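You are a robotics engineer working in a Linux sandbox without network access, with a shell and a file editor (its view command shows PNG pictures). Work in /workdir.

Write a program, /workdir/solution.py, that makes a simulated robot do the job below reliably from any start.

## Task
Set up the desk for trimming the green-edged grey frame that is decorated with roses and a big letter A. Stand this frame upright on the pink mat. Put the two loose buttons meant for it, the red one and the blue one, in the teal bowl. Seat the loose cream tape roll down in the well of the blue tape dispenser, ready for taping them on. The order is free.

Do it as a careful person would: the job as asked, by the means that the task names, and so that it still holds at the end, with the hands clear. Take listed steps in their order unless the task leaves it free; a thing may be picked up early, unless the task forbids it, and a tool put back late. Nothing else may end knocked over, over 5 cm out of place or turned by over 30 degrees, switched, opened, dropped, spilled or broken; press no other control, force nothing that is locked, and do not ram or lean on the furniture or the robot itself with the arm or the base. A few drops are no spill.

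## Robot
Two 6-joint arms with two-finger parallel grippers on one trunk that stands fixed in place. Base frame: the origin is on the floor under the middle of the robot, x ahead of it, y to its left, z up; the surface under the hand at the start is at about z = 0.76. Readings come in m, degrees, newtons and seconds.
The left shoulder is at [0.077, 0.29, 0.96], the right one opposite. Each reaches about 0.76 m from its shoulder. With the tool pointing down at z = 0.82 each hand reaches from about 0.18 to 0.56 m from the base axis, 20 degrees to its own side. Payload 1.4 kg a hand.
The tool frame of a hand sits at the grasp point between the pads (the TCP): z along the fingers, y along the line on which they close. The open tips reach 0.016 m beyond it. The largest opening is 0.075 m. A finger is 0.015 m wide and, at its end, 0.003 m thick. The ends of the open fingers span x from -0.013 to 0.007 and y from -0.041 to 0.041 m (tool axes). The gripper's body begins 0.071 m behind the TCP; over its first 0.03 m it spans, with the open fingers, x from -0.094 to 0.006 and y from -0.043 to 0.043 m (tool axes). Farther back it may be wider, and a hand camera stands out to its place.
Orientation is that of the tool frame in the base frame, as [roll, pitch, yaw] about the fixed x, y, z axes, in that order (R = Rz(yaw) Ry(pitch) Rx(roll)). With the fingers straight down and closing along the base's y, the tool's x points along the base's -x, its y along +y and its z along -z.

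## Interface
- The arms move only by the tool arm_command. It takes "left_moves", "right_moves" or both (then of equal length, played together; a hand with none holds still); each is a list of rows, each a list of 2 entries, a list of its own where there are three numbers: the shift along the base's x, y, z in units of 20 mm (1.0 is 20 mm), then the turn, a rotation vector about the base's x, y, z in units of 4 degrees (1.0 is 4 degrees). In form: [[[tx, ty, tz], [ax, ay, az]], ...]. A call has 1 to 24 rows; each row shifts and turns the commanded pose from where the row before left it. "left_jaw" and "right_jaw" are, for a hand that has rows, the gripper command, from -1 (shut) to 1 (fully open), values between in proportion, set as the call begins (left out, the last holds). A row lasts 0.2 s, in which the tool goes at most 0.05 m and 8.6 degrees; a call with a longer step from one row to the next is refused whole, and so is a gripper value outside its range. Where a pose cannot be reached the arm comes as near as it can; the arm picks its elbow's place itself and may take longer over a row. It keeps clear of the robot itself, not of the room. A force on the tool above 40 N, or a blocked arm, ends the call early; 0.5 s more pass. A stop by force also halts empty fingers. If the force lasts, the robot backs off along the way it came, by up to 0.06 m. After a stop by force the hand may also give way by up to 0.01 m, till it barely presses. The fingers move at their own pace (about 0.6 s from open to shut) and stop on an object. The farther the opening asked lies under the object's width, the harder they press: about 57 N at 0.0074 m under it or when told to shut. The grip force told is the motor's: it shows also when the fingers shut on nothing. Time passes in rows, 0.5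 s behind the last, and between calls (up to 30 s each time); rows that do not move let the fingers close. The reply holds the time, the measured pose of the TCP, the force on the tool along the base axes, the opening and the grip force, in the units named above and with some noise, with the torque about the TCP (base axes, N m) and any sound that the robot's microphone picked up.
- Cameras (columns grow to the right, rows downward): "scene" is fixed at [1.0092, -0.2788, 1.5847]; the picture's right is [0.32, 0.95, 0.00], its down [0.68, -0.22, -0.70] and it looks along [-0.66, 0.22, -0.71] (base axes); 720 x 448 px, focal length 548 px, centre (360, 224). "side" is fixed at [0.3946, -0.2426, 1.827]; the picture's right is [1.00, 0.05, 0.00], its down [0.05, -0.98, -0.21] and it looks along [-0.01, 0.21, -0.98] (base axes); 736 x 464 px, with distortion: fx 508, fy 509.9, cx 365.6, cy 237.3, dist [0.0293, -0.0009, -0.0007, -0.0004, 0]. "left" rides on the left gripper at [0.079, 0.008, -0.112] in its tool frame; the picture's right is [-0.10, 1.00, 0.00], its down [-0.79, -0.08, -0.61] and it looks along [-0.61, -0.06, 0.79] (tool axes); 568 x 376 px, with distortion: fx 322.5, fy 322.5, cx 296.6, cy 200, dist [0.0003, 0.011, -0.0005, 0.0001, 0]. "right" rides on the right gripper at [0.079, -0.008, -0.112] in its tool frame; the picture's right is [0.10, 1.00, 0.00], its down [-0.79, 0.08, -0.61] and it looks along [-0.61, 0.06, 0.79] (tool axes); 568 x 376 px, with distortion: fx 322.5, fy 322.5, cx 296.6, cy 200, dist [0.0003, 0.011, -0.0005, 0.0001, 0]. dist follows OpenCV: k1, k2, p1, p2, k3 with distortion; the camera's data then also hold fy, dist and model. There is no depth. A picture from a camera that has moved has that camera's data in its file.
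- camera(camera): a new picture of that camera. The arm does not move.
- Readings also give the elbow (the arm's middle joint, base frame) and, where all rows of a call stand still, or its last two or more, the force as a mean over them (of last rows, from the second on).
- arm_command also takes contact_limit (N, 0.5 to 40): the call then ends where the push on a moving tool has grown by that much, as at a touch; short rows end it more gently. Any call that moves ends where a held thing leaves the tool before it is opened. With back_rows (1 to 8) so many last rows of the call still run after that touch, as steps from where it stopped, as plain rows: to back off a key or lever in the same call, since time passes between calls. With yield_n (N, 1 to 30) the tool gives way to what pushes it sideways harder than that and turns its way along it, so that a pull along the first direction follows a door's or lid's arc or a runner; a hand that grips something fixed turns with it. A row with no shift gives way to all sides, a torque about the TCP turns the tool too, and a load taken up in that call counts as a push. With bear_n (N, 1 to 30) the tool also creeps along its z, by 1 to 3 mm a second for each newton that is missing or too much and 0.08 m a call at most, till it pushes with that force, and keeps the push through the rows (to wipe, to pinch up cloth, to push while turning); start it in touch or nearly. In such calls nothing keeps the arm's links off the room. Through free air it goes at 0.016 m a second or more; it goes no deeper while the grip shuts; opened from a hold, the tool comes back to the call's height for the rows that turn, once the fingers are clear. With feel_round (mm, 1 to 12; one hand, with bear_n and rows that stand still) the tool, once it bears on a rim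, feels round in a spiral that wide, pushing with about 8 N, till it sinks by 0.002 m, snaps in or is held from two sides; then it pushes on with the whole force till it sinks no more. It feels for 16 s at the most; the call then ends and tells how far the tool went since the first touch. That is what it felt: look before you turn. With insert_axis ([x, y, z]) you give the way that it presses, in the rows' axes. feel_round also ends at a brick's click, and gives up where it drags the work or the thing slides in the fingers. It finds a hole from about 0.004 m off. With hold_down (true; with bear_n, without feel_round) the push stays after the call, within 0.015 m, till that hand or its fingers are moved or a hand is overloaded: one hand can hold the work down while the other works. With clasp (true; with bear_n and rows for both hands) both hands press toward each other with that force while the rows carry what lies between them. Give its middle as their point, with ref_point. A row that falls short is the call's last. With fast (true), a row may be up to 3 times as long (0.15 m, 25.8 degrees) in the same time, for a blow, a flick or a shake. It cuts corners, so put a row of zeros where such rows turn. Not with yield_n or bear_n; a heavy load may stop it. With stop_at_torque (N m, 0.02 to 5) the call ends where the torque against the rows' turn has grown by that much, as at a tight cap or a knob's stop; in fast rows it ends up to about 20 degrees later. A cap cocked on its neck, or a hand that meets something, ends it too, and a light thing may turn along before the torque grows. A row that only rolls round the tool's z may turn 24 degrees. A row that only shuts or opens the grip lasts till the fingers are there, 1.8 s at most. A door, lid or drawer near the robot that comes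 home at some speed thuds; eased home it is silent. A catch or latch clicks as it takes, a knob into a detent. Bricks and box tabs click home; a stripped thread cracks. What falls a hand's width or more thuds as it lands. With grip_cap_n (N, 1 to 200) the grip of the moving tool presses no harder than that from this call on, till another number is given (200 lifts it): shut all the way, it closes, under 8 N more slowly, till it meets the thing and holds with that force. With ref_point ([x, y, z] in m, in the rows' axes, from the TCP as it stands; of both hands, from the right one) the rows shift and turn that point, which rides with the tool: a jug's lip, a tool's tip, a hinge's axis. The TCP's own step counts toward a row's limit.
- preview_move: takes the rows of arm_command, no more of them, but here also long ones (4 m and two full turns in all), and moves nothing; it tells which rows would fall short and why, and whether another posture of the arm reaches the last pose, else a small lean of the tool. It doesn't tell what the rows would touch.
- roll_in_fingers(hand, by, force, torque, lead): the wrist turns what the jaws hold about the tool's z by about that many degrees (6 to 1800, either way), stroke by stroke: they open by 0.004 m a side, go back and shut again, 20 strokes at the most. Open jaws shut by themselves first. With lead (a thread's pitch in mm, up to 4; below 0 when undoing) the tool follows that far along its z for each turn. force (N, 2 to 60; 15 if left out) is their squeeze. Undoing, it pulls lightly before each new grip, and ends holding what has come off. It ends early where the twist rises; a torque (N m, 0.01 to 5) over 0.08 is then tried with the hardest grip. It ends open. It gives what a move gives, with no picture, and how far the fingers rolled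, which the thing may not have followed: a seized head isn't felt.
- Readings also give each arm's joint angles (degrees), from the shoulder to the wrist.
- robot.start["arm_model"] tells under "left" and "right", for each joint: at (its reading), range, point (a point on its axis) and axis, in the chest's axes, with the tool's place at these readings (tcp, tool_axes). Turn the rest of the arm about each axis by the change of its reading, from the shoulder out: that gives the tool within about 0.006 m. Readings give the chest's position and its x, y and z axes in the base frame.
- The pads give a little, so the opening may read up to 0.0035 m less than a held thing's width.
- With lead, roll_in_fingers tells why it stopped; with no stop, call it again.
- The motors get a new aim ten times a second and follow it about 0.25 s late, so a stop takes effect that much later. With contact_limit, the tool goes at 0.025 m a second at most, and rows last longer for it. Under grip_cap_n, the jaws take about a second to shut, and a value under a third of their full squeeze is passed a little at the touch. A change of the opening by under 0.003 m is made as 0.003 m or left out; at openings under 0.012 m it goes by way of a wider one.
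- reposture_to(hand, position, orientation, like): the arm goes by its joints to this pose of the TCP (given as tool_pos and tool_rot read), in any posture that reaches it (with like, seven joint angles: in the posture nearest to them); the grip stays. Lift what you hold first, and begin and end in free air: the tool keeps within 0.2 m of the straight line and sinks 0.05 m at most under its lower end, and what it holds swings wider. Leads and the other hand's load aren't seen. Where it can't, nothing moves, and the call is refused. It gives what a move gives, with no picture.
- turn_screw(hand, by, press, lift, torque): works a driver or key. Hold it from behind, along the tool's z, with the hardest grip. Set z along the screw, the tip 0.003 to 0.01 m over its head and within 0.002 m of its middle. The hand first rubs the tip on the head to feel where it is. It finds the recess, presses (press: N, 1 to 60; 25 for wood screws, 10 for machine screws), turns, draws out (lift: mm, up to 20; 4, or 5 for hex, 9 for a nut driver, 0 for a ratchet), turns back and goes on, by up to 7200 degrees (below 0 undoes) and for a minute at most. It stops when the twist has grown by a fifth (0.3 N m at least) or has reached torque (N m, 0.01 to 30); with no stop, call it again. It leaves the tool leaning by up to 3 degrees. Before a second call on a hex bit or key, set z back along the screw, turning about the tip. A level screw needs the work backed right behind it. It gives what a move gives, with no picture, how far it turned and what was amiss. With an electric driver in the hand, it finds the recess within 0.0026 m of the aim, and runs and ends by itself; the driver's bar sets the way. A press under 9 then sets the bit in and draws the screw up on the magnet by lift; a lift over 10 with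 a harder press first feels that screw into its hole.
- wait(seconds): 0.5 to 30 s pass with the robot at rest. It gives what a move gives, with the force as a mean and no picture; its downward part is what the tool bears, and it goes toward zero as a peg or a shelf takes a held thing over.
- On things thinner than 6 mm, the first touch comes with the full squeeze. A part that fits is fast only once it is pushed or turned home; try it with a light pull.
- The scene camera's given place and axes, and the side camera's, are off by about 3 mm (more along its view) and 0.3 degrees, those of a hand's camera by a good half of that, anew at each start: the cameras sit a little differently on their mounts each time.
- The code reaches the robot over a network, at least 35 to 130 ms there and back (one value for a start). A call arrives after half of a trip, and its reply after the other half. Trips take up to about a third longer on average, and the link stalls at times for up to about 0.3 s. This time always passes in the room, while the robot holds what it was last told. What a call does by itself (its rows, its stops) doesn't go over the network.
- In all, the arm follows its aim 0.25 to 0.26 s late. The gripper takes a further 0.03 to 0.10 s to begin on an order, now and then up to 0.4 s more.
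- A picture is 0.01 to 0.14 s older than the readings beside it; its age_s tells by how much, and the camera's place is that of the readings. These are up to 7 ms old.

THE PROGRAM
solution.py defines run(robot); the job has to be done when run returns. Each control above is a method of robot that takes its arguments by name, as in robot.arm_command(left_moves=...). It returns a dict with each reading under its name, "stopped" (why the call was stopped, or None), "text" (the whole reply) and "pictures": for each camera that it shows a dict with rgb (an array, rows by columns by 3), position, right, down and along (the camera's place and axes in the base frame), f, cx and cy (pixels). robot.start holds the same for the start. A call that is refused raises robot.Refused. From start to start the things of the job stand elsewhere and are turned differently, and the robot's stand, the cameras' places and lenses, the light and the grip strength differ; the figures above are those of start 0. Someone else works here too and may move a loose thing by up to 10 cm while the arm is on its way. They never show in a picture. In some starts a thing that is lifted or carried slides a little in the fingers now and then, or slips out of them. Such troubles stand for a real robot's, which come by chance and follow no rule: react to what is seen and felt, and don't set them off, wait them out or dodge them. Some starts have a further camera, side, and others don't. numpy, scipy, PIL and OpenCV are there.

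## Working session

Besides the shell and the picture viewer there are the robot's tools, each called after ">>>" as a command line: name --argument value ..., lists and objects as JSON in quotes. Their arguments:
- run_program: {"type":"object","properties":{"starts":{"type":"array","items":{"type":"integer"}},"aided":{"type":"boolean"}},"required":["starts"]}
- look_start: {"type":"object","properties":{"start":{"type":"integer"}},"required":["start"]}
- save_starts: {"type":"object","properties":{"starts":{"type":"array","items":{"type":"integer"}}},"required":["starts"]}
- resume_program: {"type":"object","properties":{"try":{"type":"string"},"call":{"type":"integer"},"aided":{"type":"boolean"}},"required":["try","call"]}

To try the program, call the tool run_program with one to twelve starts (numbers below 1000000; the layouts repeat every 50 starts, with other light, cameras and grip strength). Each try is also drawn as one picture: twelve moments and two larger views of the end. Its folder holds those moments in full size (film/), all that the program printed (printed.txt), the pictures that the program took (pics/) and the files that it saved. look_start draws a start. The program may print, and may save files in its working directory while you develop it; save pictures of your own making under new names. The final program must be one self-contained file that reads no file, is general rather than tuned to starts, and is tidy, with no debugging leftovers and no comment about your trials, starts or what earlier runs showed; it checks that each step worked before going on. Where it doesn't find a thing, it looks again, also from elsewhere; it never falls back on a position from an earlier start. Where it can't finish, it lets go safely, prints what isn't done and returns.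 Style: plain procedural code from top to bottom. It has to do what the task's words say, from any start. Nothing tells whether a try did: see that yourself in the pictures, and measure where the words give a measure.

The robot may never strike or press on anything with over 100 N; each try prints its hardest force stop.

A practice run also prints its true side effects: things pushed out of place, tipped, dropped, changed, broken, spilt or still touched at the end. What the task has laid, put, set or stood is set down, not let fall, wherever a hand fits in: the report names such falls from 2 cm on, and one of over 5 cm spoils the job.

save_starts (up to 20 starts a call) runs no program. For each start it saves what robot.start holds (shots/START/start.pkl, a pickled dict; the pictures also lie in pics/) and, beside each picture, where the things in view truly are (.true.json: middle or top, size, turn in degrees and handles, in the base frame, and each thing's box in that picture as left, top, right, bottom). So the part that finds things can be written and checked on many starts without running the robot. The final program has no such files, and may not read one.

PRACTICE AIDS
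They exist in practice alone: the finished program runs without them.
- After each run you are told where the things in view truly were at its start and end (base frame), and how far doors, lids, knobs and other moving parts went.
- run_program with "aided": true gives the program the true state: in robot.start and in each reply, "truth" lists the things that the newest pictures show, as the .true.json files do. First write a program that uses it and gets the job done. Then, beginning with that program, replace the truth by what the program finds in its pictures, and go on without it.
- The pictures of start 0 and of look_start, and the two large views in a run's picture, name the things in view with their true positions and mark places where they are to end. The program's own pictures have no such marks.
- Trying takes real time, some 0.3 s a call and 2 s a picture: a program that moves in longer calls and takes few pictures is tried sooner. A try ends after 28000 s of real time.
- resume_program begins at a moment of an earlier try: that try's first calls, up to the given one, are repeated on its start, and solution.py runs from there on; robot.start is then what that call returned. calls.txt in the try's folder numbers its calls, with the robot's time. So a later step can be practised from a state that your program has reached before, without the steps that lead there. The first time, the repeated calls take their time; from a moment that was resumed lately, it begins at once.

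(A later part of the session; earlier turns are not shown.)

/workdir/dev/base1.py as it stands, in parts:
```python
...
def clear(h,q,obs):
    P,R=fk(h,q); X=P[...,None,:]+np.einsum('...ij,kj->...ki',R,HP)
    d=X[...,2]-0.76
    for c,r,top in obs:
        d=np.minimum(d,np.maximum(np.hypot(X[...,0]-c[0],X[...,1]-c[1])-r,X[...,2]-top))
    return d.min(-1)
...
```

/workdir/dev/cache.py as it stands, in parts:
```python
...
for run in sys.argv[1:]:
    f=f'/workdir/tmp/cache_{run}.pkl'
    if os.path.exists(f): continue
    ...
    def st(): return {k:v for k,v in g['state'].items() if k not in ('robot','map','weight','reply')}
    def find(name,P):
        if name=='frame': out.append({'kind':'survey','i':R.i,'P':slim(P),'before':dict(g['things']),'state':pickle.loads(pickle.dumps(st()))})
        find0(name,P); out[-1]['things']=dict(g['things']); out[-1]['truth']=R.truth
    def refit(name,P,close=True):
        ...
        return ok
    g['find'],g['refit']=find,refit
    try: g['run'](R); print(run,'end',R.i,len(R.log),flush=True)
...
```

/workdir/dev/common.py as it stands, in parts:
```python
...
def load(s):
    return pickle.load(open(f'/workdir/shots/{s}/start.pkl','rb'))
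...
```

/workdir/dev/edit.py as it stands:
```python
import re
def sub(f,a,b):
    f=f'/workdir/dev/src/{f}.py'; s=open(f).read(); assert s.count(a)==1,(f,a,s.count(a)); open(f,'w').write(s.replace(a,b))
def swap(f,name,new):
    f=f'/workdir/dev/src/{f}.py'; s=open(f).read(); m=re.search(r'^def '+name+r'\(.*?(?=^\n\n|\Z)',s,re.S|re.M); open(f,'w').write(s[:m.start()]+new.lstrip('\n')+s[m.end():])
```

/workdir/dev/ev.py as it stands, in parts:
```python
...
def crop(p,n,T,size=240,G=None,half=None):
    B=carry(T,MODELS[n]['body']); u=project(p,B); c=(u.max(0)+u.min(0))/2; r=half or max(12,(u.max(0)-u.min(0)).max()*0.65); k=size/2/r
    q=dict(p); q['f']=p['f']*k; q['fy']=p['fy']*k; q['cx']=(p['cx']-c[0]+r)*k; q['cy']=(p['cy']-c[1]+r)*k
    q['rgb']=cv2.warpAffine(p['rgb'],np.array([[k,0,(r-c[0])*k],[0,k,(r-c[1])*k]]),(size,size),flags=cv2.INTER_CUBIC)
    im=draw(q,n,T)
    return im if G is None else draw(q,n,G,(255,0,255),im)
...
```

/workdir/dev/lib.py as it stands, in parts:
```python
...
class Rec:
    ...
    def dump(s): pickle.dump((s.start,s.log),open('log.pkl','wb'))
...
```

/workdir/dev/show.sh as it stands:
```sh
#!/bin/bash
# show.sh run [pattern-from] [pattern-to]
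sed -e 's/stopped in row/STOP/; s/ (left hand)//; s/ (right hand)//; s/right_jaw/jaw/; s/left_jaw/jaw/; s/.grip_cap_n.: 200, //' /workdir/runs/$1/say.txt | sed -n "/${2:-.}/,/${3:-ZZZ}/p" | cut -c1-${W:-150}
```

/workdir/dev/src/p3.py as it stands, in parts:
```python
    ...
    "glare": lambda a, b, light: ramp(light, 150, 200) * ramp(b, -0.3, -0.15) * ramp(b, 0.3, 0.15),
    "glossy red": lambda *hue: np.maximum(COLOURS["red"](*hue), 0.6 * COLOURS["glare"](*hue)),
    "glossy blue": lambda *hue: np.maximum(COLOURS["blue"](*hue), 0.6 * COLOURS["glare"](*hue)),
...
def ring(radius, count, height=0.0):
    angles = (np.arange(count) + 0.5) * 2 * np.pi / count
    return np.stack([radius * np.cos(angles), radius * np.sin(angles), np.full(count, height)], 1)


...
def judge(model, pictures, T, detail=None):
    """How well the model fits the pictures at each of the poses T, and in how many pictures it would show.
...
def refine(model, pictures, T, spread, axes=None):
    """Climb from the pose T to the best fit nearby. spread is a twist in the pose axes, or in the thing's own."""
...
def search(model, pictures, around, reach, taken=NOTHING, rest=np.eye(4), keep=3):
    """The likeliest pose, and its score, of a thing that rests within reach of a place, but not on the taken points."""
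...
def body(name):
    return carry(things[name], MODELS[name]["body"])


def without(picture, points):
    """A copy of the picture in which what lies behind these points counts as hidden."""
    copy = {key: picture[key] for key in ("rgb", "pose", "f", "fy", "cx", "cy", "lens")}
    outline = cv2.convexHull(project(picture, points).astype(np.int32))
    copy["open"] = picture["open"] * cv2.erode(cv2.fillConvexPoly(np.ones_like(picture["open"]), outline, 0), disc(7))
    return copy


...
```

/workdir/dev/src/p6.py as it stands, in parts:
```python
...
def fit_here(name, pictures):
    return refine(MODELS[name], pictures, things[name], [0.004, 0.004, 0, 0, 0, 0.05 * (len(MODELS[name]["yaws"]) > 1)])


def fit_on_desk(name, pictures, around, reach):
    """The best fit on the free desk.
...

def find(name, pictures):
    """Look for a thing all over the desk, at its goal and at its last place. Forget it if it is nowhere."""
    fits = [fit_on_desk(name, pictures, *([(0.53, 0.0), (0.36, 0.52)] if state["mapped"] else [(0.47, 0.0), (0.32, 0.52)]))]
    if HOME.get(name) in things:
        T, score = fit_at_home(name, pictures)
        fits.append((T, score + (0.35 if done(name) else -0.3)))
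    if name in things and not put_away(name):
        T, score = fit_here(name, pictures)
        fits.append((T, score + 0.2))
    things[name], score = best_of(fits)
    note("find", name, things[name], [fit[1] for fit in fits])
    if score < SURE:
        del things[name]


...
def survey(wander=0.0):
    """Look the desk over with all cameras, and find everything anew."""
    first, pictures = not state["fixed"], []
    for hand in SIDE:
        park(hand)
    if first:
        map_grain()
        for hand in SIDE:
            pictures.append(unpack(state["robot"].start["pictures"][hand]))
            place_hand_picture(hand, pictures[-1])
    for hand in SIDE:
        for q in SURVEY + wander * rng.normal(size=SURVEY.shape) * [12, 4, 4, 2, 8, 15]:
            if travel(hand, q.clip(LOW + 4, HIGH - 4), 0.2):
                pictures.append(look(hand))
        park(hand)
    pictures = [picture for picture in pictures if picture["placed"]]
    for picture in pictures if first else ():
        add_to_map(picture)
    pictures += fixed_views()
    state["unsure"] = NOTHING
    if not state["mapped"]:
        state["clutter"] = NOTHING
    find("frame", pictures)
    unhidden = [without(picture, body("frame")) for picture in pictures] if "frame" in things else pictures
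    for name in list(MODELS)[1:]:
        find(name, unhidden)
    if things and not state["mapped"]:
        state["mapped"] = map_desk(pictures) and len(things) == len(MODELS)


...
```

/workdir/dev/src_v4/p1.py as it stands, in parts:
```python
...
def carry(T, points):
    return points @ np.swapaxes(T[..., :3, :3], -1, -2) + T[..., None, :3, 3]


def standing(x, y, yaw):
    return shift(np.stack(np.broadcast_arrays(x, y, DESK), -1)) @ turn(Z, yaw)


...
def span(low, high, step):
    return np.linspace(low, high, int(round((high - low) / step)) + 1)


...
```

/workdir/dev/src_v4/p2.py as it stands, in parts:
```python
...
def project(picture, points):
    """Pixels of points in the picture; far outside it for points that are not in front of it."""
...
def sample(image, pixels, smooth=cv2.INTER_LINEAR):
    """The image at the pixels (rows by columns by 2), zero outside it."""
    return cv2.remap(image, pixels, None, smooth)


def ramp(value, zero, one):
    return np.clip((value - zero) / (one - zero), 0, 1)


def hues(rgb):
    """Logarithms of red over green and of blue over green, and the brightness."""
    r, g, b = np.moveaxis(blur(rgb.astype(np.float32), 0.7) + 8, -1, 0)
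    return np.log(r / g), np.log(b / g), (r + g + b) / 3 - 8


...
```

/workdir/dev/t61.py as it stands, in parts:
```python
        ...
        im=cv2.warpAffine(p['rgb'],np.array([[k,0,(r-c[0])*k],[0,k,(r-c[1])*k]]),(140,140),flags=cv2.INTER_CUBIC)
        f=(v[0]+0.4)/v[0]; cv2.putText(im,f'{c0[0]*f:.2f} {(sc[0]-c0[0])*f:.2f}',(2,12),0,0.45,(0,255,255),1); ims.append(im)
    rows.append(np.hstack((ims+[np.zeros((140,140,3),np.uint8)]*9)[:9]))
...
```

>>> run_program --starts '[53,54,56,57,59,60]' --aided true

```text
start 53: the program ran to its end; ended at 686 s after 351 calls; force stops 0; side effects: none; picture: runs/024_start53/film.png
truly, at the start (base frame, m): decorated letter frame middle [0.412, 0.291, 0.829], turned 154.0 degrees; pink craft mat middle [0.708, 0.05, 0.761], turned -103.0 degrees; button middle [0.542, 0.126, 0.762], turned -169.0 degrees; bead bowl middle [0.413, -0.233, 0.783], turned 122.0 degrees; button middle [0.34, 0.041, 0.762], turned -178.0 degrees; tape roll middle [0.444, 0.123, 0.785], turned 152.0 degrees; tape dispenser well top [0.507, -0.01, 0.77], turned -90.0 degrees; frame strut middle [0.394, 0.247, 0.8], turned to 59.5 degrees (shut 0.0, open 60.0); tape strip middle [0.465, -0.01, 0.816], turned -90.0 degrees; tape dispenser middle [0.5, -0.01, 0.788], turned -90.0 degrees; middle desk drawer middle [0.481, 0.05, 0.653], slid to 0.0 (shut 0.0, open 0.32); chipboard scrap middle [0.59, -0.151, 0.761], turned -65.0 degrees
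truly, at the end (base frame, m): decorated letter frame middle [0.673, 0.073, 0.831], turned 142.0 degrees; pink craft mat middle [0.708, 0.05, 0.761], turned -103.0 degrees; button middle [0.414, -0.237, 0.769], turned 34.0 degrees; bead bowl middle [0.413, -0.233, 0.783], turned 122.0 degrees; button middle [0.412, -0.232, 0.772], turned 19.0 degrees; tape roll middle [0.508, -0.011, 0.795], turned 90.0 degrees; tape dispenser well top [0.507, -0.01, 0.77], turned -90.0 degrees
truly, parts that move: frame strut turns from 0 (shut) to 60 (open) degrees: 59.5 at the start, 59.5 to 59.9 on the way, 59.6 at the end; middle desk drawer slides from 0 (shut) to 320 (open) mm: 0 at the start, 0 to 0 on the way, 0 at the end; hole press lever turns from 0 (shut) to 30 (open) degrees: -0 at the start, -0 to -0 on the way, -0 at the end; hole press pin slides from 0 (shut) to 22 (open) mm: -0 at the start, -0 to -0 on the way, -0 at the end; left desk drawer slides from 0 (shut) to 320 (open) mm: 0 at the start, 0 to 0 on the way, 0 at the end
Done.

start 54: the program ran to its end; ended at 652 s after 342 calls; force stops 0; side effects: none; picture: runs/024_start54/film.png
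truly, at the start (base frame, m): decorated letter frame middle [0.444, 0.298, 0.829], turned 5.0 degrees; pink craft mat middle [0.708, 0.0, 0.761], turned -103.0 degrees; button middle [0.364, 0.187, 0.762], turned -71.0 degrees; bead bowl middle [0.485, -0.264, 0.783], turned -107.0 degrees; button middle [0.358, -0.088, 0.762], turned 49.0 degrees; tape roll middle [0.434, 0.071, 0.785], turned 157.0 degrees; tape dispenser well top [0.507, -0.06, 0.77], turned -90.0 degrees; tape strip middle [0.465, -0.06, 0.816], turned -90.0 degrees; frame strut middle [0.436, 0.345, 0.8], turned to 59.5 degrees (shut 0.0, open 60.0); tape dispenser middle [0.5, -0.06, 0.788], turned -90.0 degrees; chipboard scrap middle [0.59, -0.201, 0.761], turned -65.0 degrees; middle desk drawer middle [0.481, 0.0, 0.653], slid to 0.0 (shut 0.0, open 0.32); rubber stamp middle [0.6, 0.44, 0.774], turned -90.0 degrees; left desk drawer middle [0.482, 0.55, 0.653], slid to 0.0 (shut 0.0, open 0.32); chipboard scrap middle [0.582, -0.33, 0.761], turned -20.0 degrees; wooden plaque middle [0.615, 0.56, 0.766], turned -87.0 degrees
truly, at the end (base frame, m): decorated letter frame middle [0.68, 0.026, 0.831], turned 9.0 degrees; pink craft mat middle [0.708, 0.0, 0.761], turned -103.0 degrees; button middle [0.49, -0.269, 0.769], turned -131.0 degrees; bead bowl middle [0.485, -0.264, 0.783], turned -107.0 degrees; button middle [0.484, -0.268, 0.772], turned -173.0 degrees; tape roll middle [0.507, -0.061, 0.795], turned 90.0 degrees; tape dispenser well top [0.507, -0.06, 0.77], turned -90.0 degrees
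truly, parts that move: frame strut turns from 0 (shut) to 60 (open) degrees: 59.5 at the start, 58.6 to 59.5 on the way, 59.5 at the end; middle desk drawer slides from 0 (shut) to 320 (open) mm: 0 at the start, 0 to 0 on the way, 0 at the end; left desk drawer slides from 0 (shut) to 320 (open) mm: 0 at the start, 0 to 0 on the way, 0 at the end; hole press lever turns from 0 (shut) to 30 (open) degrees: -0 at the start, -0 to -0 on the way, -0 at the end; hole press pin slides from 0 (shut) to 22 (open) mm: -0 at the start, -0 to -0 on the way, -0 at the end; trinket box lid turns from 0 (shut) to 105 (open) degrees: -0 at the start, -0 to -0 on the way, -0 at the end
Done.

start 56: the program ran to its end; ended at 719 s after 368 calls; force stops 0; side effects: none; picture: runs/024_start56/film.png
truly, at the start (base frame, m): decorated letter frame middle [0.414, 0.386, 0.829], turned 13.0 degrees; pink craft mat middle [0.708, 0.05, 0.761], turned -103.0 degrees; button middle [0.442, 0.237, 0.762], turned 107.0 degrees; bead bowl middle [0.399, -0.204, 0.783], turned 141.0 degrees; button middle [0.43, -0.087, 0.762], turned 66.0 degrees; tape roll middle [0.49, 0.114, 0.785], turned 159.0 degrees; tape dispenser well top [0.507, -0.01, 0.77], turned -90.0 degrees; frame strut middle [0.4, 0.431, 0.8], turned to 59.5 degrees (shut 0.0, open 60.0); tape strip middle [0.465, -0.01, 0.816], turned -90.0 degrees; tape dispenser middle [0.5, -0.01, 0.788], turned -90.0 degrees; chipboard scrap middle [0.59, -0.151, 0.761], turned -65.0 degrees; middle desk drawer middle [0.481, 0.05, 0.653], slid to 0.0 (shut 0.0, open 0.32); rubber stamp middle [0.6, 0.49, 0.774], turned -90.0 degrees; left desk drawer middle [0.482, 0.6, 0.653], slid to 0.0 (shut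 0.0, open 0.32); chipboard scrap middle [0.582, -0.28, 0.761], turned -20.0 degrees
truly, at the end (base frame, m): decorated letter frame middle [0.708, 0.107, 0.831], turned 71.0 degrees; pink craft mat middle [0.708, 0.05, 0.761], turned -103.0 degrees; bead bowl middle [0.399, -0.204, 0.783], turned 141.0 degrees; button middle [0.399, -0.204, 0.772], turned 39.0 degrees; tape roll middle [0.508, -0.01, 0.795], turned -90.0 degrees; tape dispenser well top [0.507, -0.01, 0.77], turned -90.0 degrees
truly, parts that move: frame strut turns from 0 (shut) to 60 (open) degrees: 59.5 at the start, 57.5 to 59.9 on the way, 59 at the end; middle desk drawer slides from 0 (shut) to 320 (open) mm: 0 at the start, 0 to 0 on the way, 0 at the end; left desk drawer slides from 0 (shut) to 320 (open) mm: 0 at the start, 0 to 0 on the way, 0 at the end; hole press lever turns from 0 (shut) to 30 (open) degrees: -0 at the start, -0 to -0 on the way, -0 at the end; hole press pin slides from 0 (shut) to 22 (open) mm: -0 at the start, -0 to -0 on the way, -0 at the end; pencil box lid turns from 0 (shut) to 100 (open) degrees: -0 at the start, -0 to -0 on the way, -0 at the end
Done.

start 57: the program ran to its end; ended at 645 s after 339 calls; force stops 0; side effects: none; picture: runs/024_start57/film.png
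truly, at the start (base frame, m): decorated letter frame middle [0.409, 0.205, 0.829], turned -117.0 degrees; pink craft mat middle [0.658, 0.0, 0.761], turned -103.0 degrees; button middle [0.278, 0.066, 0.762], turned -97.0 degrees; bead bowl middle [0.428, -0.348, 0.783], turned 39.0 degrees; button middle [0.384, -0.22, 0.762], turned -136.0 degrees; tape roll middle [0.415, 0.049, 0.785], turned 108.0 degrees; tape dispenser well top [0.457, -0.06, 0.77], turned -90.0 degrees; tape strip middle [0.415, -0.06, 0.816], turned -90.0 degrees; tape dispenser middle [0.45, -0.06, 0.788], turned -90.0 degrees; chipboard scrap middle [0.54, -0.201, 0.761], turned -65.0 degrees; rubber stamp middle [0.55, 0.44, 0.774], turned -90.0 degrees; frame strut middle [0.453, 0.186, 0.8], turned to 59.5 degrees (shut 0.0, open 60.0); chipboard scrap middle [0.532, -0.33, 0.761], turned -20.0 degrees; wooden plaque middle [0.565, 0.56, 0.766], turned -87.0 degrees; ink pad middle [0.59, 0.33, 0.768], turned -90.0 degrees; hole press lever middle [0.566, -0.41, 0.895], turned to -0.0 degrees (shut 0.0, open 30.0)
truly, at the end (base frame, m): decorated letter frame middle [0.626, 0.021, 0.831], turned 141.0 degrees; pink craft mat middle [0.658, 0.0, 0.761], turned -103.0 degrees; button middle [0.429, -0.348, 0.769], turned -151.0 degrees; bead bowl middle [0.428, -0.348, 0.783], turned 39.0 degrees; button middle [0.426, -0.348, 0.772], turned -165.0 degrees; tape roll middle [0.457, -0.059, 0.795], turned 90.0 degrees; tape dispenser well top [0.457, -0.06, 0.77], turned -90.0 degrees; hole press lever middle [0.566, -0.41, 0.895], turned to -0.0 degrees (shut 0.0, open 30.0); embosser crank middle [0.543, -0.69, 0.872], turned to 0.0 degrees (shut 0.0, open 720.0)
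truly, parts that move: frame strut turns from 0 (shut) to 60 (open) degrees: 59.5 at the start, 59.5 to 59.9 on the way, 59.8 at the end; hole press lever turns from 0 (shut) to 30 (open) degrees: -0 at the start, -0 to -0 on the way, -0 at the end; middle desk drawer slides from 0 (shut) to 320 (open) mm: 0 at the start, 0 to 0 on the way, 0 at the end; hole press pin slides from 0 (shut) to 22 (open) mm: -0 at the start, -0 to -0 on the way, -0 at the end; right desk drawer slides from 0 (shut) to 320 (open) mm: 0 at the start, 0 to 0 on the way, 0 at the end; embosser crank turns from 0 (shut) to 720 (open) degrees: 0 at the start, 0 to 0 on the way, 0 at the end
Done.

start 59: the program ran to its end; ended at 999 s after 437 calls; force stops 0; side effects: letter frame tipped; letter frame was dropped, not set down; button was dropped, not set down; decorated letter frame was let fall 13 cm into its place; button was let fall 8 cm into its place; picture: runs/024_start59/film.png
truly, at the start (base frame, m): decorated letter frame middle [0.422, 0.272, 0.829], turned 105.0 degrees; pink craft mat middle [0.708, -0.05, 0.761], turned -103.0 degrees; button middle [0.544, 0.005, 0.762], turned -96.0 degrees; bead bowl middle [0.426, -0.387, 0.783], turned 41.0 degrees; button middle [0.322, -0.097, 0.762], turned -105.0 degrees; tape roll middle [0.427, 0.095, 0.785], turned -111.0 degrees; tape dispenser well top [0.507, -0.11, 0.77], turned -90.0 degrees; tape strip middle [0.465, -0.11, 0.816], turned -90.0 degrees; frame strut middle [0.377, 0.256, 0.8], turned to 59.5 degrees (shut 0.0, open 60.0); tape dispenser middle [0.5, -0.11, 0.788], turned -90.0 degrees; chipboard scrap middle [0.59, -0.251, 0.761], turned -65.0 degrees; rubber stamp middle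 [0.6, 0.39, 0.774], turned -90.0 degrees; left desk drawer middle [0.482, 0.5, 0.653], slid to 0.0 (shut 0.0, open 0.32); middle desk drawer middle [0.481, -0.05, 0.653], slid to 0.0 (shut 0.0, open 0.32); wooden plaque middle [0.615, 0.51, 0.766], turned -87.0 degrees; chipboard scrap middle [0.582, -0.38, 0.761], turned -20.0 degrees
truly, at the end (base frame, m): decorated letter frame middle [0.446, 0.173, 0.77], turned 92.0 degrees; pink craft mat middle [0.714, -0.051, 0.761], turned -101.0 degrees; button middle [0.569, -0.14, 0.762], turned -141.0 degrees; bead bowl middle [0.426, -0.387, 0.783], turned 41.0 degrees; button middle [0.425, -0.387, 0.769], turned 180.0 degrees; tape roll middle [0.507, -0.111, 0.795], turned -90.0 degrees; tape dispenser well top [0.507, -0.11, 0.77], turned -90.0 degrees; hole press lever middle [0.616, -0.46, 0.895], turned to -0.0 degrees (shut 0.0, open 30.0)
truly, parts that move: frame strut turns from 0 (shut) to 60 (open) degrees: 59.5 at the start, -0 to 59.9 on the way, -0 at the end; left desk drawer slides from 0 (shut) to 320 (open) mm: 0 at the start, 0 to 0 on the way, 0 at the end; middle desk drawer slides from 0 (shut) to 320 (open) mm: 0 at the start, 0 to 0 on the way, 0 at the end; hole press lever turns from 0 (shut) to 30 (open) degrees: -0 at the start, -0 to -0 on the way, -0 at the end; hole press pin slides from 0 (shut) to 22 (open) mm: -0 at the start, -0 to -0 on the way, -0 at the end; pencil box lid turns from 0 (shut) to 100 (open) degrees: -0 at the start, -0 to -0 on the way, -0 at the end; right desk drawer slides from 0 (shut) to 320 (open) mm: 0 at the start, 0 to 0 on the way, 0 at the end
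Not done: the frame does not stand on the mat; the red button is not in the bowl.

start 60: the program ran to its end; ended at 652 s after 336 calls; force stops 0; side effects: none; picture: runs/024_start60/film.png
truly, at the start (base frame, m): decorated letter frame middle [0.445, 0.241, 0.829], turned -105.0 degrees; pink craft mat middle [0.708, 0.0, 0.761], turned -103.0 degrees; button middle [0.404, -0.05, 0.762], turned 95.0 degrees; bead bowl middle [0.442, -0.325, 0.783], turned 100.0 degrees; button middle [0.299, -0.203, 0.762], turned -93.0 degrees; tape roll middle [0.474, 0.018, 0.785], turned -5.0 degrees; tape dispenser well top [0.507, -0.06, 0.77], turned -90.0 degrees; tape strip middle [0.465, -0.06, 0.816], turned -90.0 degrees; tape dispenser middle [0.5, -0.06, 0.788], turned -90.0 degrees; frame strut middle [0.491, 0.233, 0.8], turned to 59.5 degrees (shut 0.0, open 60.0); chipboard scrap middle [0.59, -0.201, 0.761], turned -65.0 degrees; hole press lever middle [0.616, -0.41, 0.895], turned to -0.0 degrees (shut 0.0, open 30.0); chipboard scrap middle [0.582, -0.329, 0.761], turned -20.0 degrees; rubber stamp middle [0.6, 0.44, 0.774], turned -90.0 degrees; left desk drawer middle [0.481, 0.55, 0.653], slid to 0.0 (shut 0.0, open 0.32); self-adhesive rose middle [0.67, -0.28, 0.766], turned -16.0 degrees
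truly, at the end (base frame, m): decorated letter frame middle [0.687, 0.052, 0.831], turned 141.0 degrees; pink craft mat middle [0.708, 0.0, 0.761], turned -103.0 degrees; bead bowl middle [0.442, -0.325, 0.783], turned 100.0 degrees; button middle [0.443, -0.326, 0.772], turned -105.0 degrees; tape roll middle [0.508, -0.06, 0.795], turned -90.0 degrees; tape dispenser well top [0.507, -0.06, 0.77], turned -90.0 degrees
truly, parts that move: frame strut turns from 0 (shut) to 60 (open) degrees: 59.5 at the start, 59.5 to 59.9 on the way, 59.7 at the end; hole press lever turns from 0 (shut) to 30 (open) degrees: -0 at the start, -0 to -0 on the way, -0 at the end; left desk drawer slides from 0 (shut) to 320 (open) mm: 0 at the start, 0 to 0 on the way, 0 at the end; hole press pin slides from 0 (shut) to 22 (open) mm: -0 at the start, -0 to -0 on the way, -0 at the end; middle desk drawer slides from 0 (shut) to 320 (open) mm: 0 at the start, 0 to 0 on the way, 0 at the end
Done.
```

```bash
cd /workdir/dev; rm inject.txt; ./show.sh 024_start59 | grep -E 'INJECT|PLAN|find (frame|red)|setback|FAILED|in bowl|left the|refit (red|frame)' | sed -E 's/skew//' | cut -c1-170 | uniq | head -60; ./show.sh 024_start59 'took frame' setback; grep -h 'INJECT frame' ../runs/024*/say.txt
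```

```text
find frame [414.9 276.3 829. ] yaw 105 err [-7.1  4.3  0. ] -0.4 [1.52]
find red button [539.5   6.  762. ] yaw 0 err [-4.5  1.   0. ] [ 0.87 -0.01]
find frame [415.3 275.5 829. ] yaw 105 err [-6.7  3.5  0. ] -0.1 [1.51 1.71]
find red button [537.8   6.4 762. ] yaw 0 err [-6.2  1.4  0. ] [1.46 0.05]
PLAN roll right final 7.7 place [ 0.502 -0.109  0.781]  [-15.   0.   0.] q [ 54.  63.  49.  56. 123.  66.] [24. 44. 77. 39. 97. 17.]
INJECT roll at [0.413 0.098 0.82 ]
setback
find frame [415.7 275.8 829. ] yaw 105 err [-6.3  3.8  0. ] -0.2 [1.56 1.76]
find red button [538.5   6.3 762. ] yaw 0 err [-5.5  1.3  0. ] [ 1.39 -0.02  1.84]
PLAN roll right final 7.9 place [ 0.502 -0.109  0.781]  [-15.   0.  -0.] q [ 51.  62.  48.  59. 112.  63.] [23. 54. 58. 57. 93. 16.]
PLAN frame right final 6.8 place [0.7   0.004 0.762]  [0. 0. 0.] q [ 62.  47.  75.   9.  93. -61.] [ 27.  53.  63.  14.  85. -68.]
refit frame [413.5 276.7 829. ] yaw 104 err [-8.5  4.7  0. ] -0.9 [1.35 1.35] False
refit frame [413.9 276.9 829. ] yaw 108 err [-8.1  4.9  0. ] 2.9 [1.22 1.22] False
INJECT frame at [0.53  0.132 0.961]
setback
find frame [466.8 160.8 829. ] yaw 109 err [ 20.8 -12.2  59. ] 16.6 [0.74]
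find red button [537.9   6.4 762. ] yaw 0 err [-6.1  1.4  0. ] [ 1.36 -0.04  1.81]
find frame [468.1 161.3 829. ] yaw 106 err [ 22.1 -11.7  59. ] 14.0 [0.83]
find red button [538.    6.6 762. ] yaw 0 err [-6.   1.6  0. ] [ 1.41 -0.05  1.86]
PLAN red button right final 6.7 place [ 0.42  -0.386  0.776]  [ 0.  0. 15.] q [34. 66. 49. 40. 97. 11.] [ -9.  27. 115.  25. 111.  59.]
refit red button [537.2   6.1 762. ] yaw 0 err [-6.8  1.1  0. ] [1.24 0.99] False
refit red button [536.8   6.  762. ] yaw 0 err [-7.2  1.   0. ] [1.35 1.1 ] False
INJECT red button at [ 0.557 -0.145  0.861]
setback
find frame [466.6 160.7 829. ] yaw 108 err [ 20.6 -12.3  59. ] 16.2 [0.74]
find red button [ 559.7 -149.9  762. ] yaw 0 err [-5.3  1.1  0. ] [ 0.97 -0.02]
find frame [508.5 161.9 829. ] yaw 107 err [ 62.5 -11.1  59. ] 14.7 [0.77]
find red button [ 560.6 -149.9  762. ] yaw 0 err [-4.4  1.1  0. ] [ 0.77 -0.03]
PLAN blue button right final 7.1 place [ 0.419 -0.387  0.776]  [0. 0. 0.] q [ 34.  34. 110.  34.  89.  28.] [-20.  30. 112.  36.  89.  94.]
INJECT blue button at [ 0.316 -0.096  0.777]
setback
find frame [467.1 160.4 829. ] yaw 109 err [ 21.1 -12.6  59. ] 16.7 [0.72]
find red button [ 559.9 -149.9  762. ] yaw 0 err [-5.1  1.1  0. ] [ 0.94 -0.02]
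find frame [465.5 162.1 829. ] yaw 113 err [ 19.5 -10.9  59. ] 21.3 [0.73]
find red button [ 560.3 -149.7  762. ] yaw 0 err [-4.7  1.3  0. ] [ 0.66 -0.03]
PLAN blue button right final 7.3 place [ 0.42  -0.387  0.776]  [  0.   0. -30.] q [ 37.  26. 121.  26. 100.  61.] [-14.  31. 108.  39. 101.  85.]
in bowl blue button [ 420.6 -387.2  769. ] yaw 0 err [-4.4 -0.2  0. ] [2.09]
find frame [465.7 161.4 829. ] yaw 109 err [ 19.7 -11.6  59. ] 17.4 [0.72]
find red button [ 560.  -149.9  762. ] yaw 0 err [-5.   1.1  0. ] [0.97 0.85]
find frame [464.7 160.3 829. ] yaw 111 err [ 18.7 -12.7  59. ] 18.6 [0.82]
find red button [ 558.7 -150.9  762. ] yaw 0 err [-6.3  0.1  0. ] [1.22 0.84]
PLAN red button right final 5.3 place [ 0.421 -0.386  0.776]  [ -0.  -0. -90.] q [ 4. 65. 60. 52. 65. 89.] [ -4.  39.  98.  44.  96. -69.]
refit red button [ 559.9 -150.3  762. ] yaw 0 err [-5.1  0.7  0. ] [1.93 1.93] False
refit red button [ 560.  -150.5  762. ] yaw 0 err [-5.   0.5  0. ] [1.88 1.88] False
setback
find frame [467.1 160.1 829. ] yaw 109 err [ 21.1 -12.9  59. ] 16.5 [0.73]
find red button [ 564.2 -138.9  762. ] yaw 0 err [-4.8  1.1  0. ] [0.85 0.81]
find frame [467.  161.9 829. ] yaw 106 err [ 21.  -11.1  59. ] 13.8 [0.68]
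find red button [ 420.4 -387.6  769. ] yaw 0 err [-4.6 -0.6  0. ] [0.72 0.76]
find frame [493.8 161.1 829. ] yaw 110 err [ 47.8 -11.9  59. ] 17.5 [0.83]
find red button [ 420.6 -387.8  769. ] yaw 0 err [-4.4 -0.8  0. ] [0.87 0.94]
took frame right
  #137 t=278.8 r n=6  [0.3869, 0.2211, 0.9064] F [-0.7, -0.1, -4.2] gap 0.0118 59.1  
  #138 t=281.7 r n=9  [0.5357, 0.1403, 0.9731] F [-8.8, -9.6, -5.5] gap 0.0118 58.6  
INJECT frame at [0.53  0.132 0.961]
  #139 t=284.5 r n=11 {'jaw': 0.1146666666666667} [0.6538, -0.0263, 0.926] F [-4.7, -1.5, 0.6] gap 0.0418 0.0  
  #140 t=285.7 r n=2 {'jaw': -1.0} [0.6541, -0.0271, 0.9251] F [-5.2, -2.4, 0.7] gap 0.0 45.0  
setback
INJECT frame at [0.416 0.207 0.913]
INJECT frame at [0.488 0.257 0.944]
INJECT frame at [0.361 0.425 0.913]
INJECT frame at [0.43  0.128 0.908]
INJECT frame at [0.53  0.132 0.961]
INJECT frame at [0.552 0.138 0.953]
```

```bash
cd /workdir/dev; ls ../runs/024_start59/film; python3 -c "
from PIL import Image
im=Image.open('/workdir/runs/024_start59/film.png'); im.crop((0,600,1280,1000)).save('/workdir/tmp/a.png')"
```

```text
00_0s.png
01_41s.png
02_124s.png
03_193s.png
04_265s.png
05_379s.png
06_539s.png
07_620s.png
08_713s.png
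09_815s.png
10_947s.png
11_999s.png
```

View /workdir/tmp/a.png

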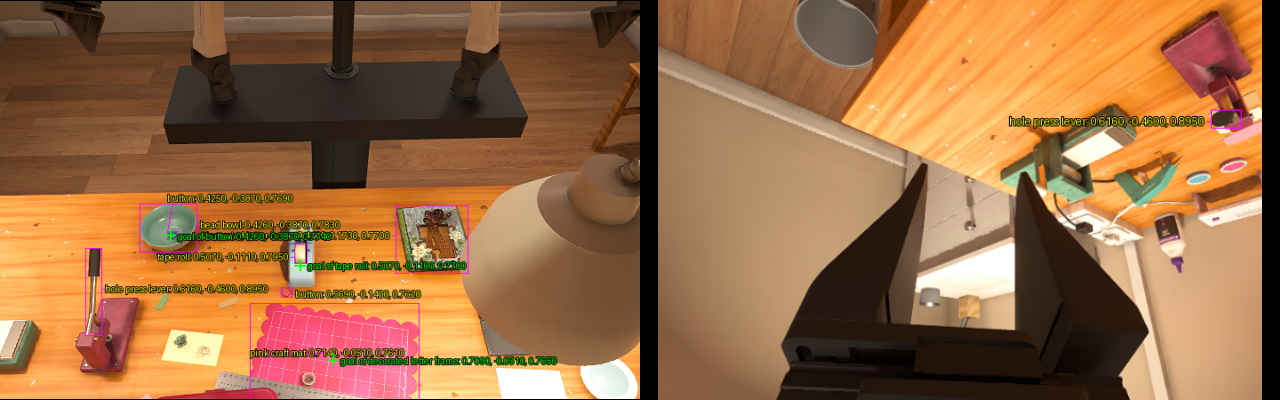

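```bash
cd /workdir/dev; ./show.sh 024_start59 'PLAN red button right final 5.3' setback | cut -c1-170; python3 cache.py 024_start59; cat > t68.py <<'EOF'
from t60 import *
from PIL import Image
rows=[]; run=sys.argv[1]; n=sys.argv[2]; M=MODELS[n]
S=[x for x in pickle.load(open(f'/workdir/tmp/cache_{run}.pkl','rb')) if x['kind']=='survey']
for a in sys.argv[3:]:
    k,*xy=a.split(':'); e=S[int(k)]; P=e['P']
    if 'frame' in e['things']: P=[without(p,carry(e['things']['frame'],MODELS['frame']['body'])) for p in P]
    T,s=search(M,P,[float(v) for v in xy],(0.006,0.006)); print(a,s,judge(M,P,T[None]))
    ims=[]
    for p in P:
        sc,v=judge(M,[p],T[None],0.0015); c0=judge(M,[p],T[None])[0]
        if v[0]<0.2: continue
        u=project(p,carry(T,M['body'])); c=(u.max(0)+u.min(0))/2; r=max(12,(u.max(0)-u.min(0)).max()*1.2); k=70/r
        im=cv2.warpAffine(p['rgb'],np.array([[k,0,(r-c[0])*k],[0,k,(r-c[1])*k]]),(140,140),flags=cv2.INTER_CUBIC)
        h=np.median([sample(h,project(p,carry(T,M['spots'][0][2]))[None])[0] for h in hues(p['rgb'])],1)
        f=(v[0]+0.4)/v[0]; cv2.putText(im,f'{c0[0]*f:.2f} {(sc[0]-c0[0])*f:.2f}',(2,12),0,0.45,(0,0,255),1); cv2.putText(im,f'{h[0]:.2f} {h[1]:.2f} {h[2]:.0f}',(2,134),0,0.45,(0,0,255),1); ims.append(im)
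    rows.append(np.hstack((ims+[np.zeros((140,140,3),np.uint8)]*9)[:9]))
Image.fromarray(np.vstack(rows)).save('/workdir/tmp/a.png')
EOF
python3 t68.py 024_start59 'red button' 0:0.538:0.006 1:0.538:0.006 5:0.56:-0.15 6:0.56:-0.15 8:0.56:-0.15
```

```text
PLAN red button right final 5.3 place [ 0.421 -0.386  0.776] skew [ -0.  -0. -90.] q [ 4. 65. 60. 52. 65. 89.] [ -4.  39.  98.  44.  96. -69.]
  #367 t=829.8 r n=1 {'jaw': 0.06666666666666665} [0.2312, -0.5053, 1.1287] F [-0.1, 0.6, -2.9] gap 0.0395 0.1  
  #368 t=835.1 r n=23  [0.5587, -0.1769, 0.8266] F [-8.1, 0.1, 0.4] gap 0.0395 0.0  
  #371 t=836.1 r n=1  [0.5587, -0.1769, 0.8266] F [-6.1, -0.9, 0.0] gap 0.0395 0.0  
  pic#372 r  q=0.85 a=399 chi=6 [ 4.   2.6 -0.6 -0.4  0.3 -0.2]
refit red button [ 559.9 -150.3  762. ] yaw 0 err [-5.1  0.7  0. ] [1.93 1.93] False
  #373 t=838.1 r n=6  [0.5587, -0.1661, 0.8121] F [-0.5, -0.7, 1.2] gap 0.0395 0.0  
  #374 t=840.1 r n=7  [0.559, -0.1535, 0.7872] F [0.6, -0.7, 1.6] gap 0.0395 0.1  
  #375 t=840.8 r n=1  [0.5589, -0.1534, 0.7871] F [0.8, -1.1, 1.5] gap 0.0395 0.1  
  pic#376 r  q=0.81 a=221 chi=3 [ 1.1  2.9 -0.1 -0.8  0.2 -0.2]
refit red button [ 560.  -150.5  762. ] yaw 0 err [-5.   0.5  0. ] [1.88 1.88] False
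  #377 t=842.6 r n=5  [0.5611, -0.1529, 0.7828] F [-6.8, -0.9, 2.5] gap 0.0395 0.0  
  #378 t=844.2 r n=5  [0.5618, -0.1534, 0.7814] F [4.7, -2.9, 5.4] gap 0.0395 0.0  
down 2.5 [ 0.8  2.4 -2.4]
  #379 t=845.5 r n=2 {'jaw': -1.0} [0.5655, -0.1537, 0.7815] F [-3.9, -1.5, 4.8] gap 0.0 40.4  
took red button right
setback
024_start59 diverged 61 437
0:0.538:0.006 1.1144060647929726 (array([0.362]), array([4.]))
1:0.538:0.006 1.7036493533809223 (array([0.606]), array([7.16]))Traceback (most recent call last):
  File "/workdir/dev/t68.py", line 6, in <module>
    k,*xy=a.split(':'); e=S[int(k)]; P=e['P']
                          ~^^^^^^^^
IndexError: list index out of range
```

View /workdir/tmp/a.png

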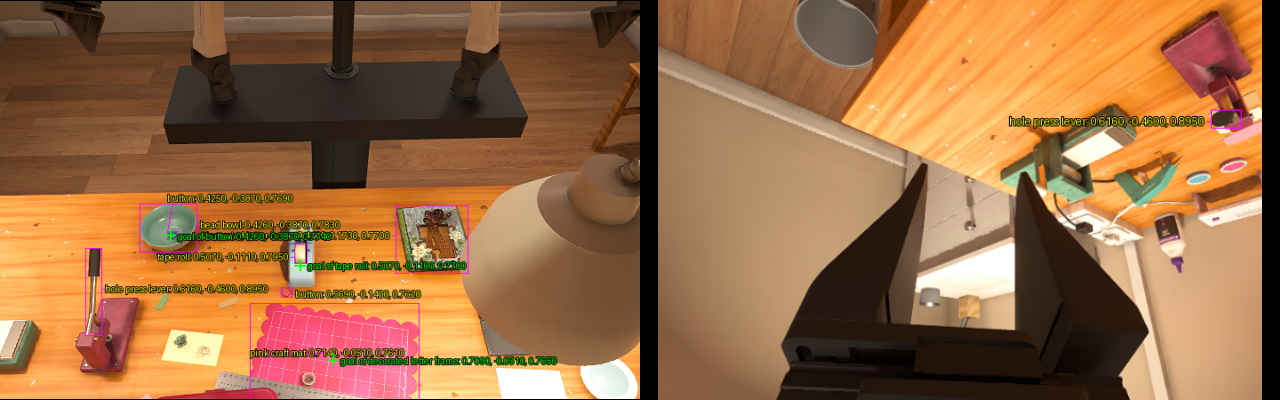

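```bash
cd /workdir/dev; sed -i "s/^    g\['find'\],g\['refit'\]=find,refit/&\n    if os.environ.get('INJ'): import hooks; hooks.inject(g,R,os.environ['INJ'].split(','))/" cache.py; rm ../tmp/cache_024_start59.pkl; INJ="lift roll,red button,lift blue button,frame" python3 cache.py 024_start59; rm -f say.txt; python3 t68.py 024_start59 'red button' 0:0.538:0.006 1:0.538:0.006 5:0.56:-0.15 6:0.56:-0.15 7:0.56:-0.15
```

```text
Not done: the frame does not stand on the mat; the red button is not in the bowl.
024_start59 end 437 437
0:0.538:0.006 1.1144060647929726 (array([0.362]), array([4.]))
1:0.538:0.006 1.7036493533809223 (array([0.606]), array([7.16]))
5:0.56:-0.15 1.2235279060317357 (array([0.411]), array([6.]))
6:0.56:-0.15 1.0152987720949098 (array([0.341]), array([6.]))
7:0.56:-0.15 1.1895030423416273 (array([0.388]), array([6.]))
```

View /workdir/tmp/a.png

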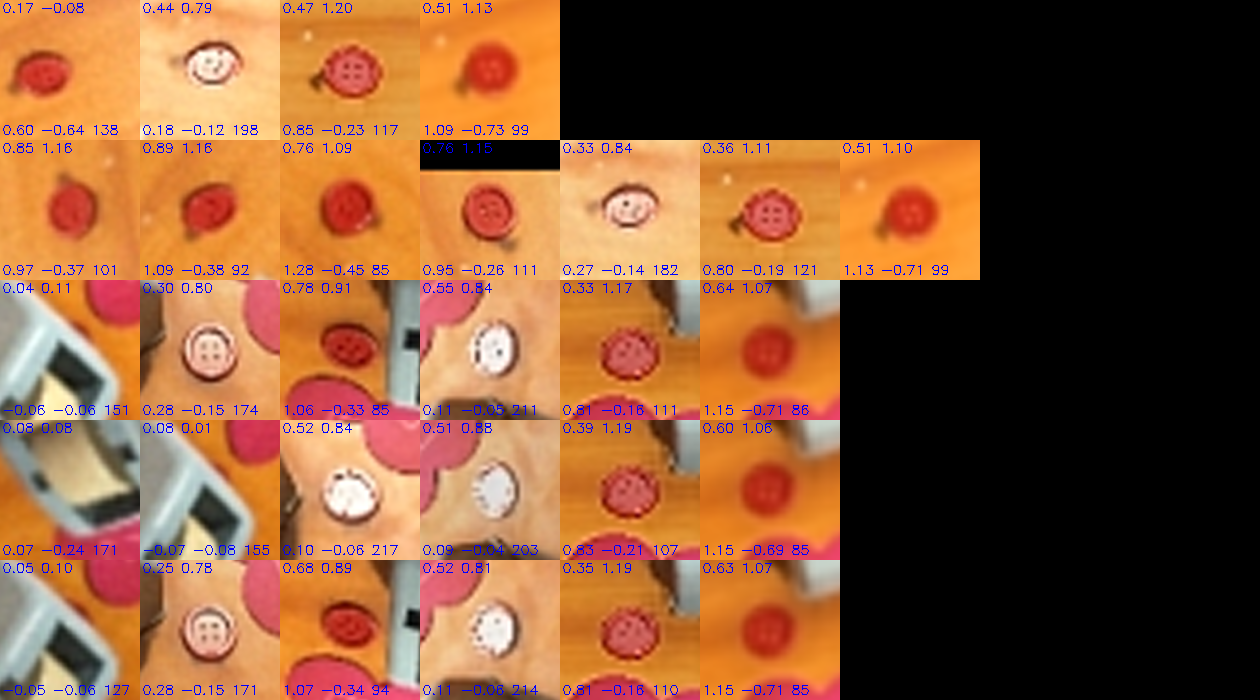

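```bash
cd /workdir/dev; python3 - <<'EOF'
from edit import *
sub('p6','''    find("frame", pictures)
    unhidden = [without(picture, body("frame")) for picture in pictures] if "frame" in things else pictures
    for name in list(MODELS)[1:]:
        find(name, unhidden)
''','''    unhidden = pictures
    for name in MODELS:
        find(name, pictures, unhidden)
        if name in things and "button" not in name:
            unhidden = [without(picture, body(name)) for picture in unhidden]
''')
sub('p6','''def find(name, pictures):
    """Look for a thing all over the desk, at its goal and at its last place. Forget it if it is nowhere."""
    fits = [fit_on_desk(name, pictures, *([(0.53, 0.0), (0.36, 0.52)] if state["mapped"] else [(0.47, 0.0), (0.32, 0.52)]))]
''','''def find(name, pictures, unhidden):
    """Look for a thing all over the desk, at its goal and at its last place. Forget it if it is nowhere.

    unhidden are the pictures without what the larger things may hide.
    """
    middle, reach = ((0.53, 0.0), (0.36, 0.52)) if state["mapped"] else ((0.47, 0.0), (0.32, 0.52))
    fits = [fit_on_desk(name, unhidden, middle, reach)]
''')
sub('p6','''        T, score = fit_here(name, pictures)
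        fits.append((T, score + 0.2))''','''        T, score = fit_here(name, unhidden)
        fits.append((T, score + 0.2))''')
EOF
sed -i 's/def find(name,P):/def find(name,P,*U):/; s/find0(name,P);/find0(name,P,*U);/' cache.py
cat > t69.py <<'EOF'
# red definitions: true and false scores in first surveys and close views
from t60 import *
DEFS={'old':COLOURS['red'],
 'A':lambda a,b,l: ramp(a,0.45,0.7)*ramp(a+b,0.15,0.4)*ramp(b,0.1,-0.02),
 'B':lambda a,b,l: ramp(a,0.35,0.6)*ramp(0.8*a+b,0.0,0.2)*ramp(b,0.08,-0.04)}
n='red button'; R={k:[] for k in DEFS}
for run in sys.argv[2:]:
    C_=pickle.load(open(f'/workdir/tmp/cache_{run}.pkl','rb')); S=[x for x in C_ if x['kind']=='survey']
    for j,e in enumerate(S[:1] if '024' not in run else [S[0],S[5],S[6],S[7]]):
      state.clear(); state.update(e['state']); things.clear(); things.update({k:v for k,v in e['things'].items() if 'button' not in k}); P=e['P']
      for o in things: P=[without(p,body(o)) for p in P]
      Tg=e['things'][n] if '024' not in run else standing(*[(0.538,0.006),(0.56,-0.15)][j>0],0.)
      for k,f in DEFS.items():
        COLOURS['red']=f
        for p in P: p.pop('glossy red',None)
        t=refine(MODELS[n],P,Tg,[0.003,0.003,0,0,0,0])[1]-0.25
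        state['clutter']=carry(Tg,np.vstack([ring(r,60) for r in span(0,0.03,0.005)])); F,fs=fit_on_desk(n,P,(0.47,0),(0.32,0.52))
        cl=[refine(MODELS[n],[{a:b for a,b in x['P'][0].items() if a!='glossy red'}],x['things'][n],[0.002,0.002,0,0,0,0])[1] for x in C_ if x['kind']=='refit' and x['name']==n and x['ok']]
        R[k].append((t,fs,min(cl)))
        if '024' in run: print(run,j,k,round(t,2),round(fs,2))
pickle.dump(R,open(f'/workdir/tmp/r{os.getpid()}.red','wb'))
EOF
export OMP_NUM_THREADS=1 OPENBLAS_NUM_THREADS=1; rm -f ../tmp/*.red; (ls ../runs | grep -E '^0(19|21|22)_'; echo 024_start59) | xargs -P2 -n18 python3 t69.py x; python3 - <<'EOF'
import glob,pickle,numpy as np
R=[pickle.load(open(f,'rb')) for f in glob.glob('/workdir/tmp/*.red')]
for k in R[0]:
    A=np.vstack([r[k] for r in R]); print(k,'true',np.percentile(A[:,0],[0,10,50]).round(2),'false',np.percentile(A[:,1],[50,90,100]).round(2),'close',np.percentile(A[:,2],[0,10,50]).round(2))
EOF
```

```text
024_start59 0 old 0.86 0.47
024_start59 0 A 1.02 0.46
024_start59 0 B 1.01 0.44
024_start59 1 old 1.21 0.56
024_start59 1 A 1.34 0.66
024_start59 1 B 1.33 0.65
024_start59 2 old 1.2 0.56
024_start59 2 A 1.36 0.74
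024_start59 2 B 1.34 0.73
024_start59 3 old 1.18 0.54
024_start59 3 A 1.32 0.64
024_start59 3 B 1.31 0.64
old true [0.86 1.27 1.5 ] false [0.56 0.69 0.79] close [1.1  1.21 1.73]
A true [1.02 1.4  1.59] false [0.61 0.68 0.78] close [1.18 1.42 1.78]
B true [1.01 1.38 1.58] false [0.66 0.77 1.  ] close [1.07 1.54 1.78]
```

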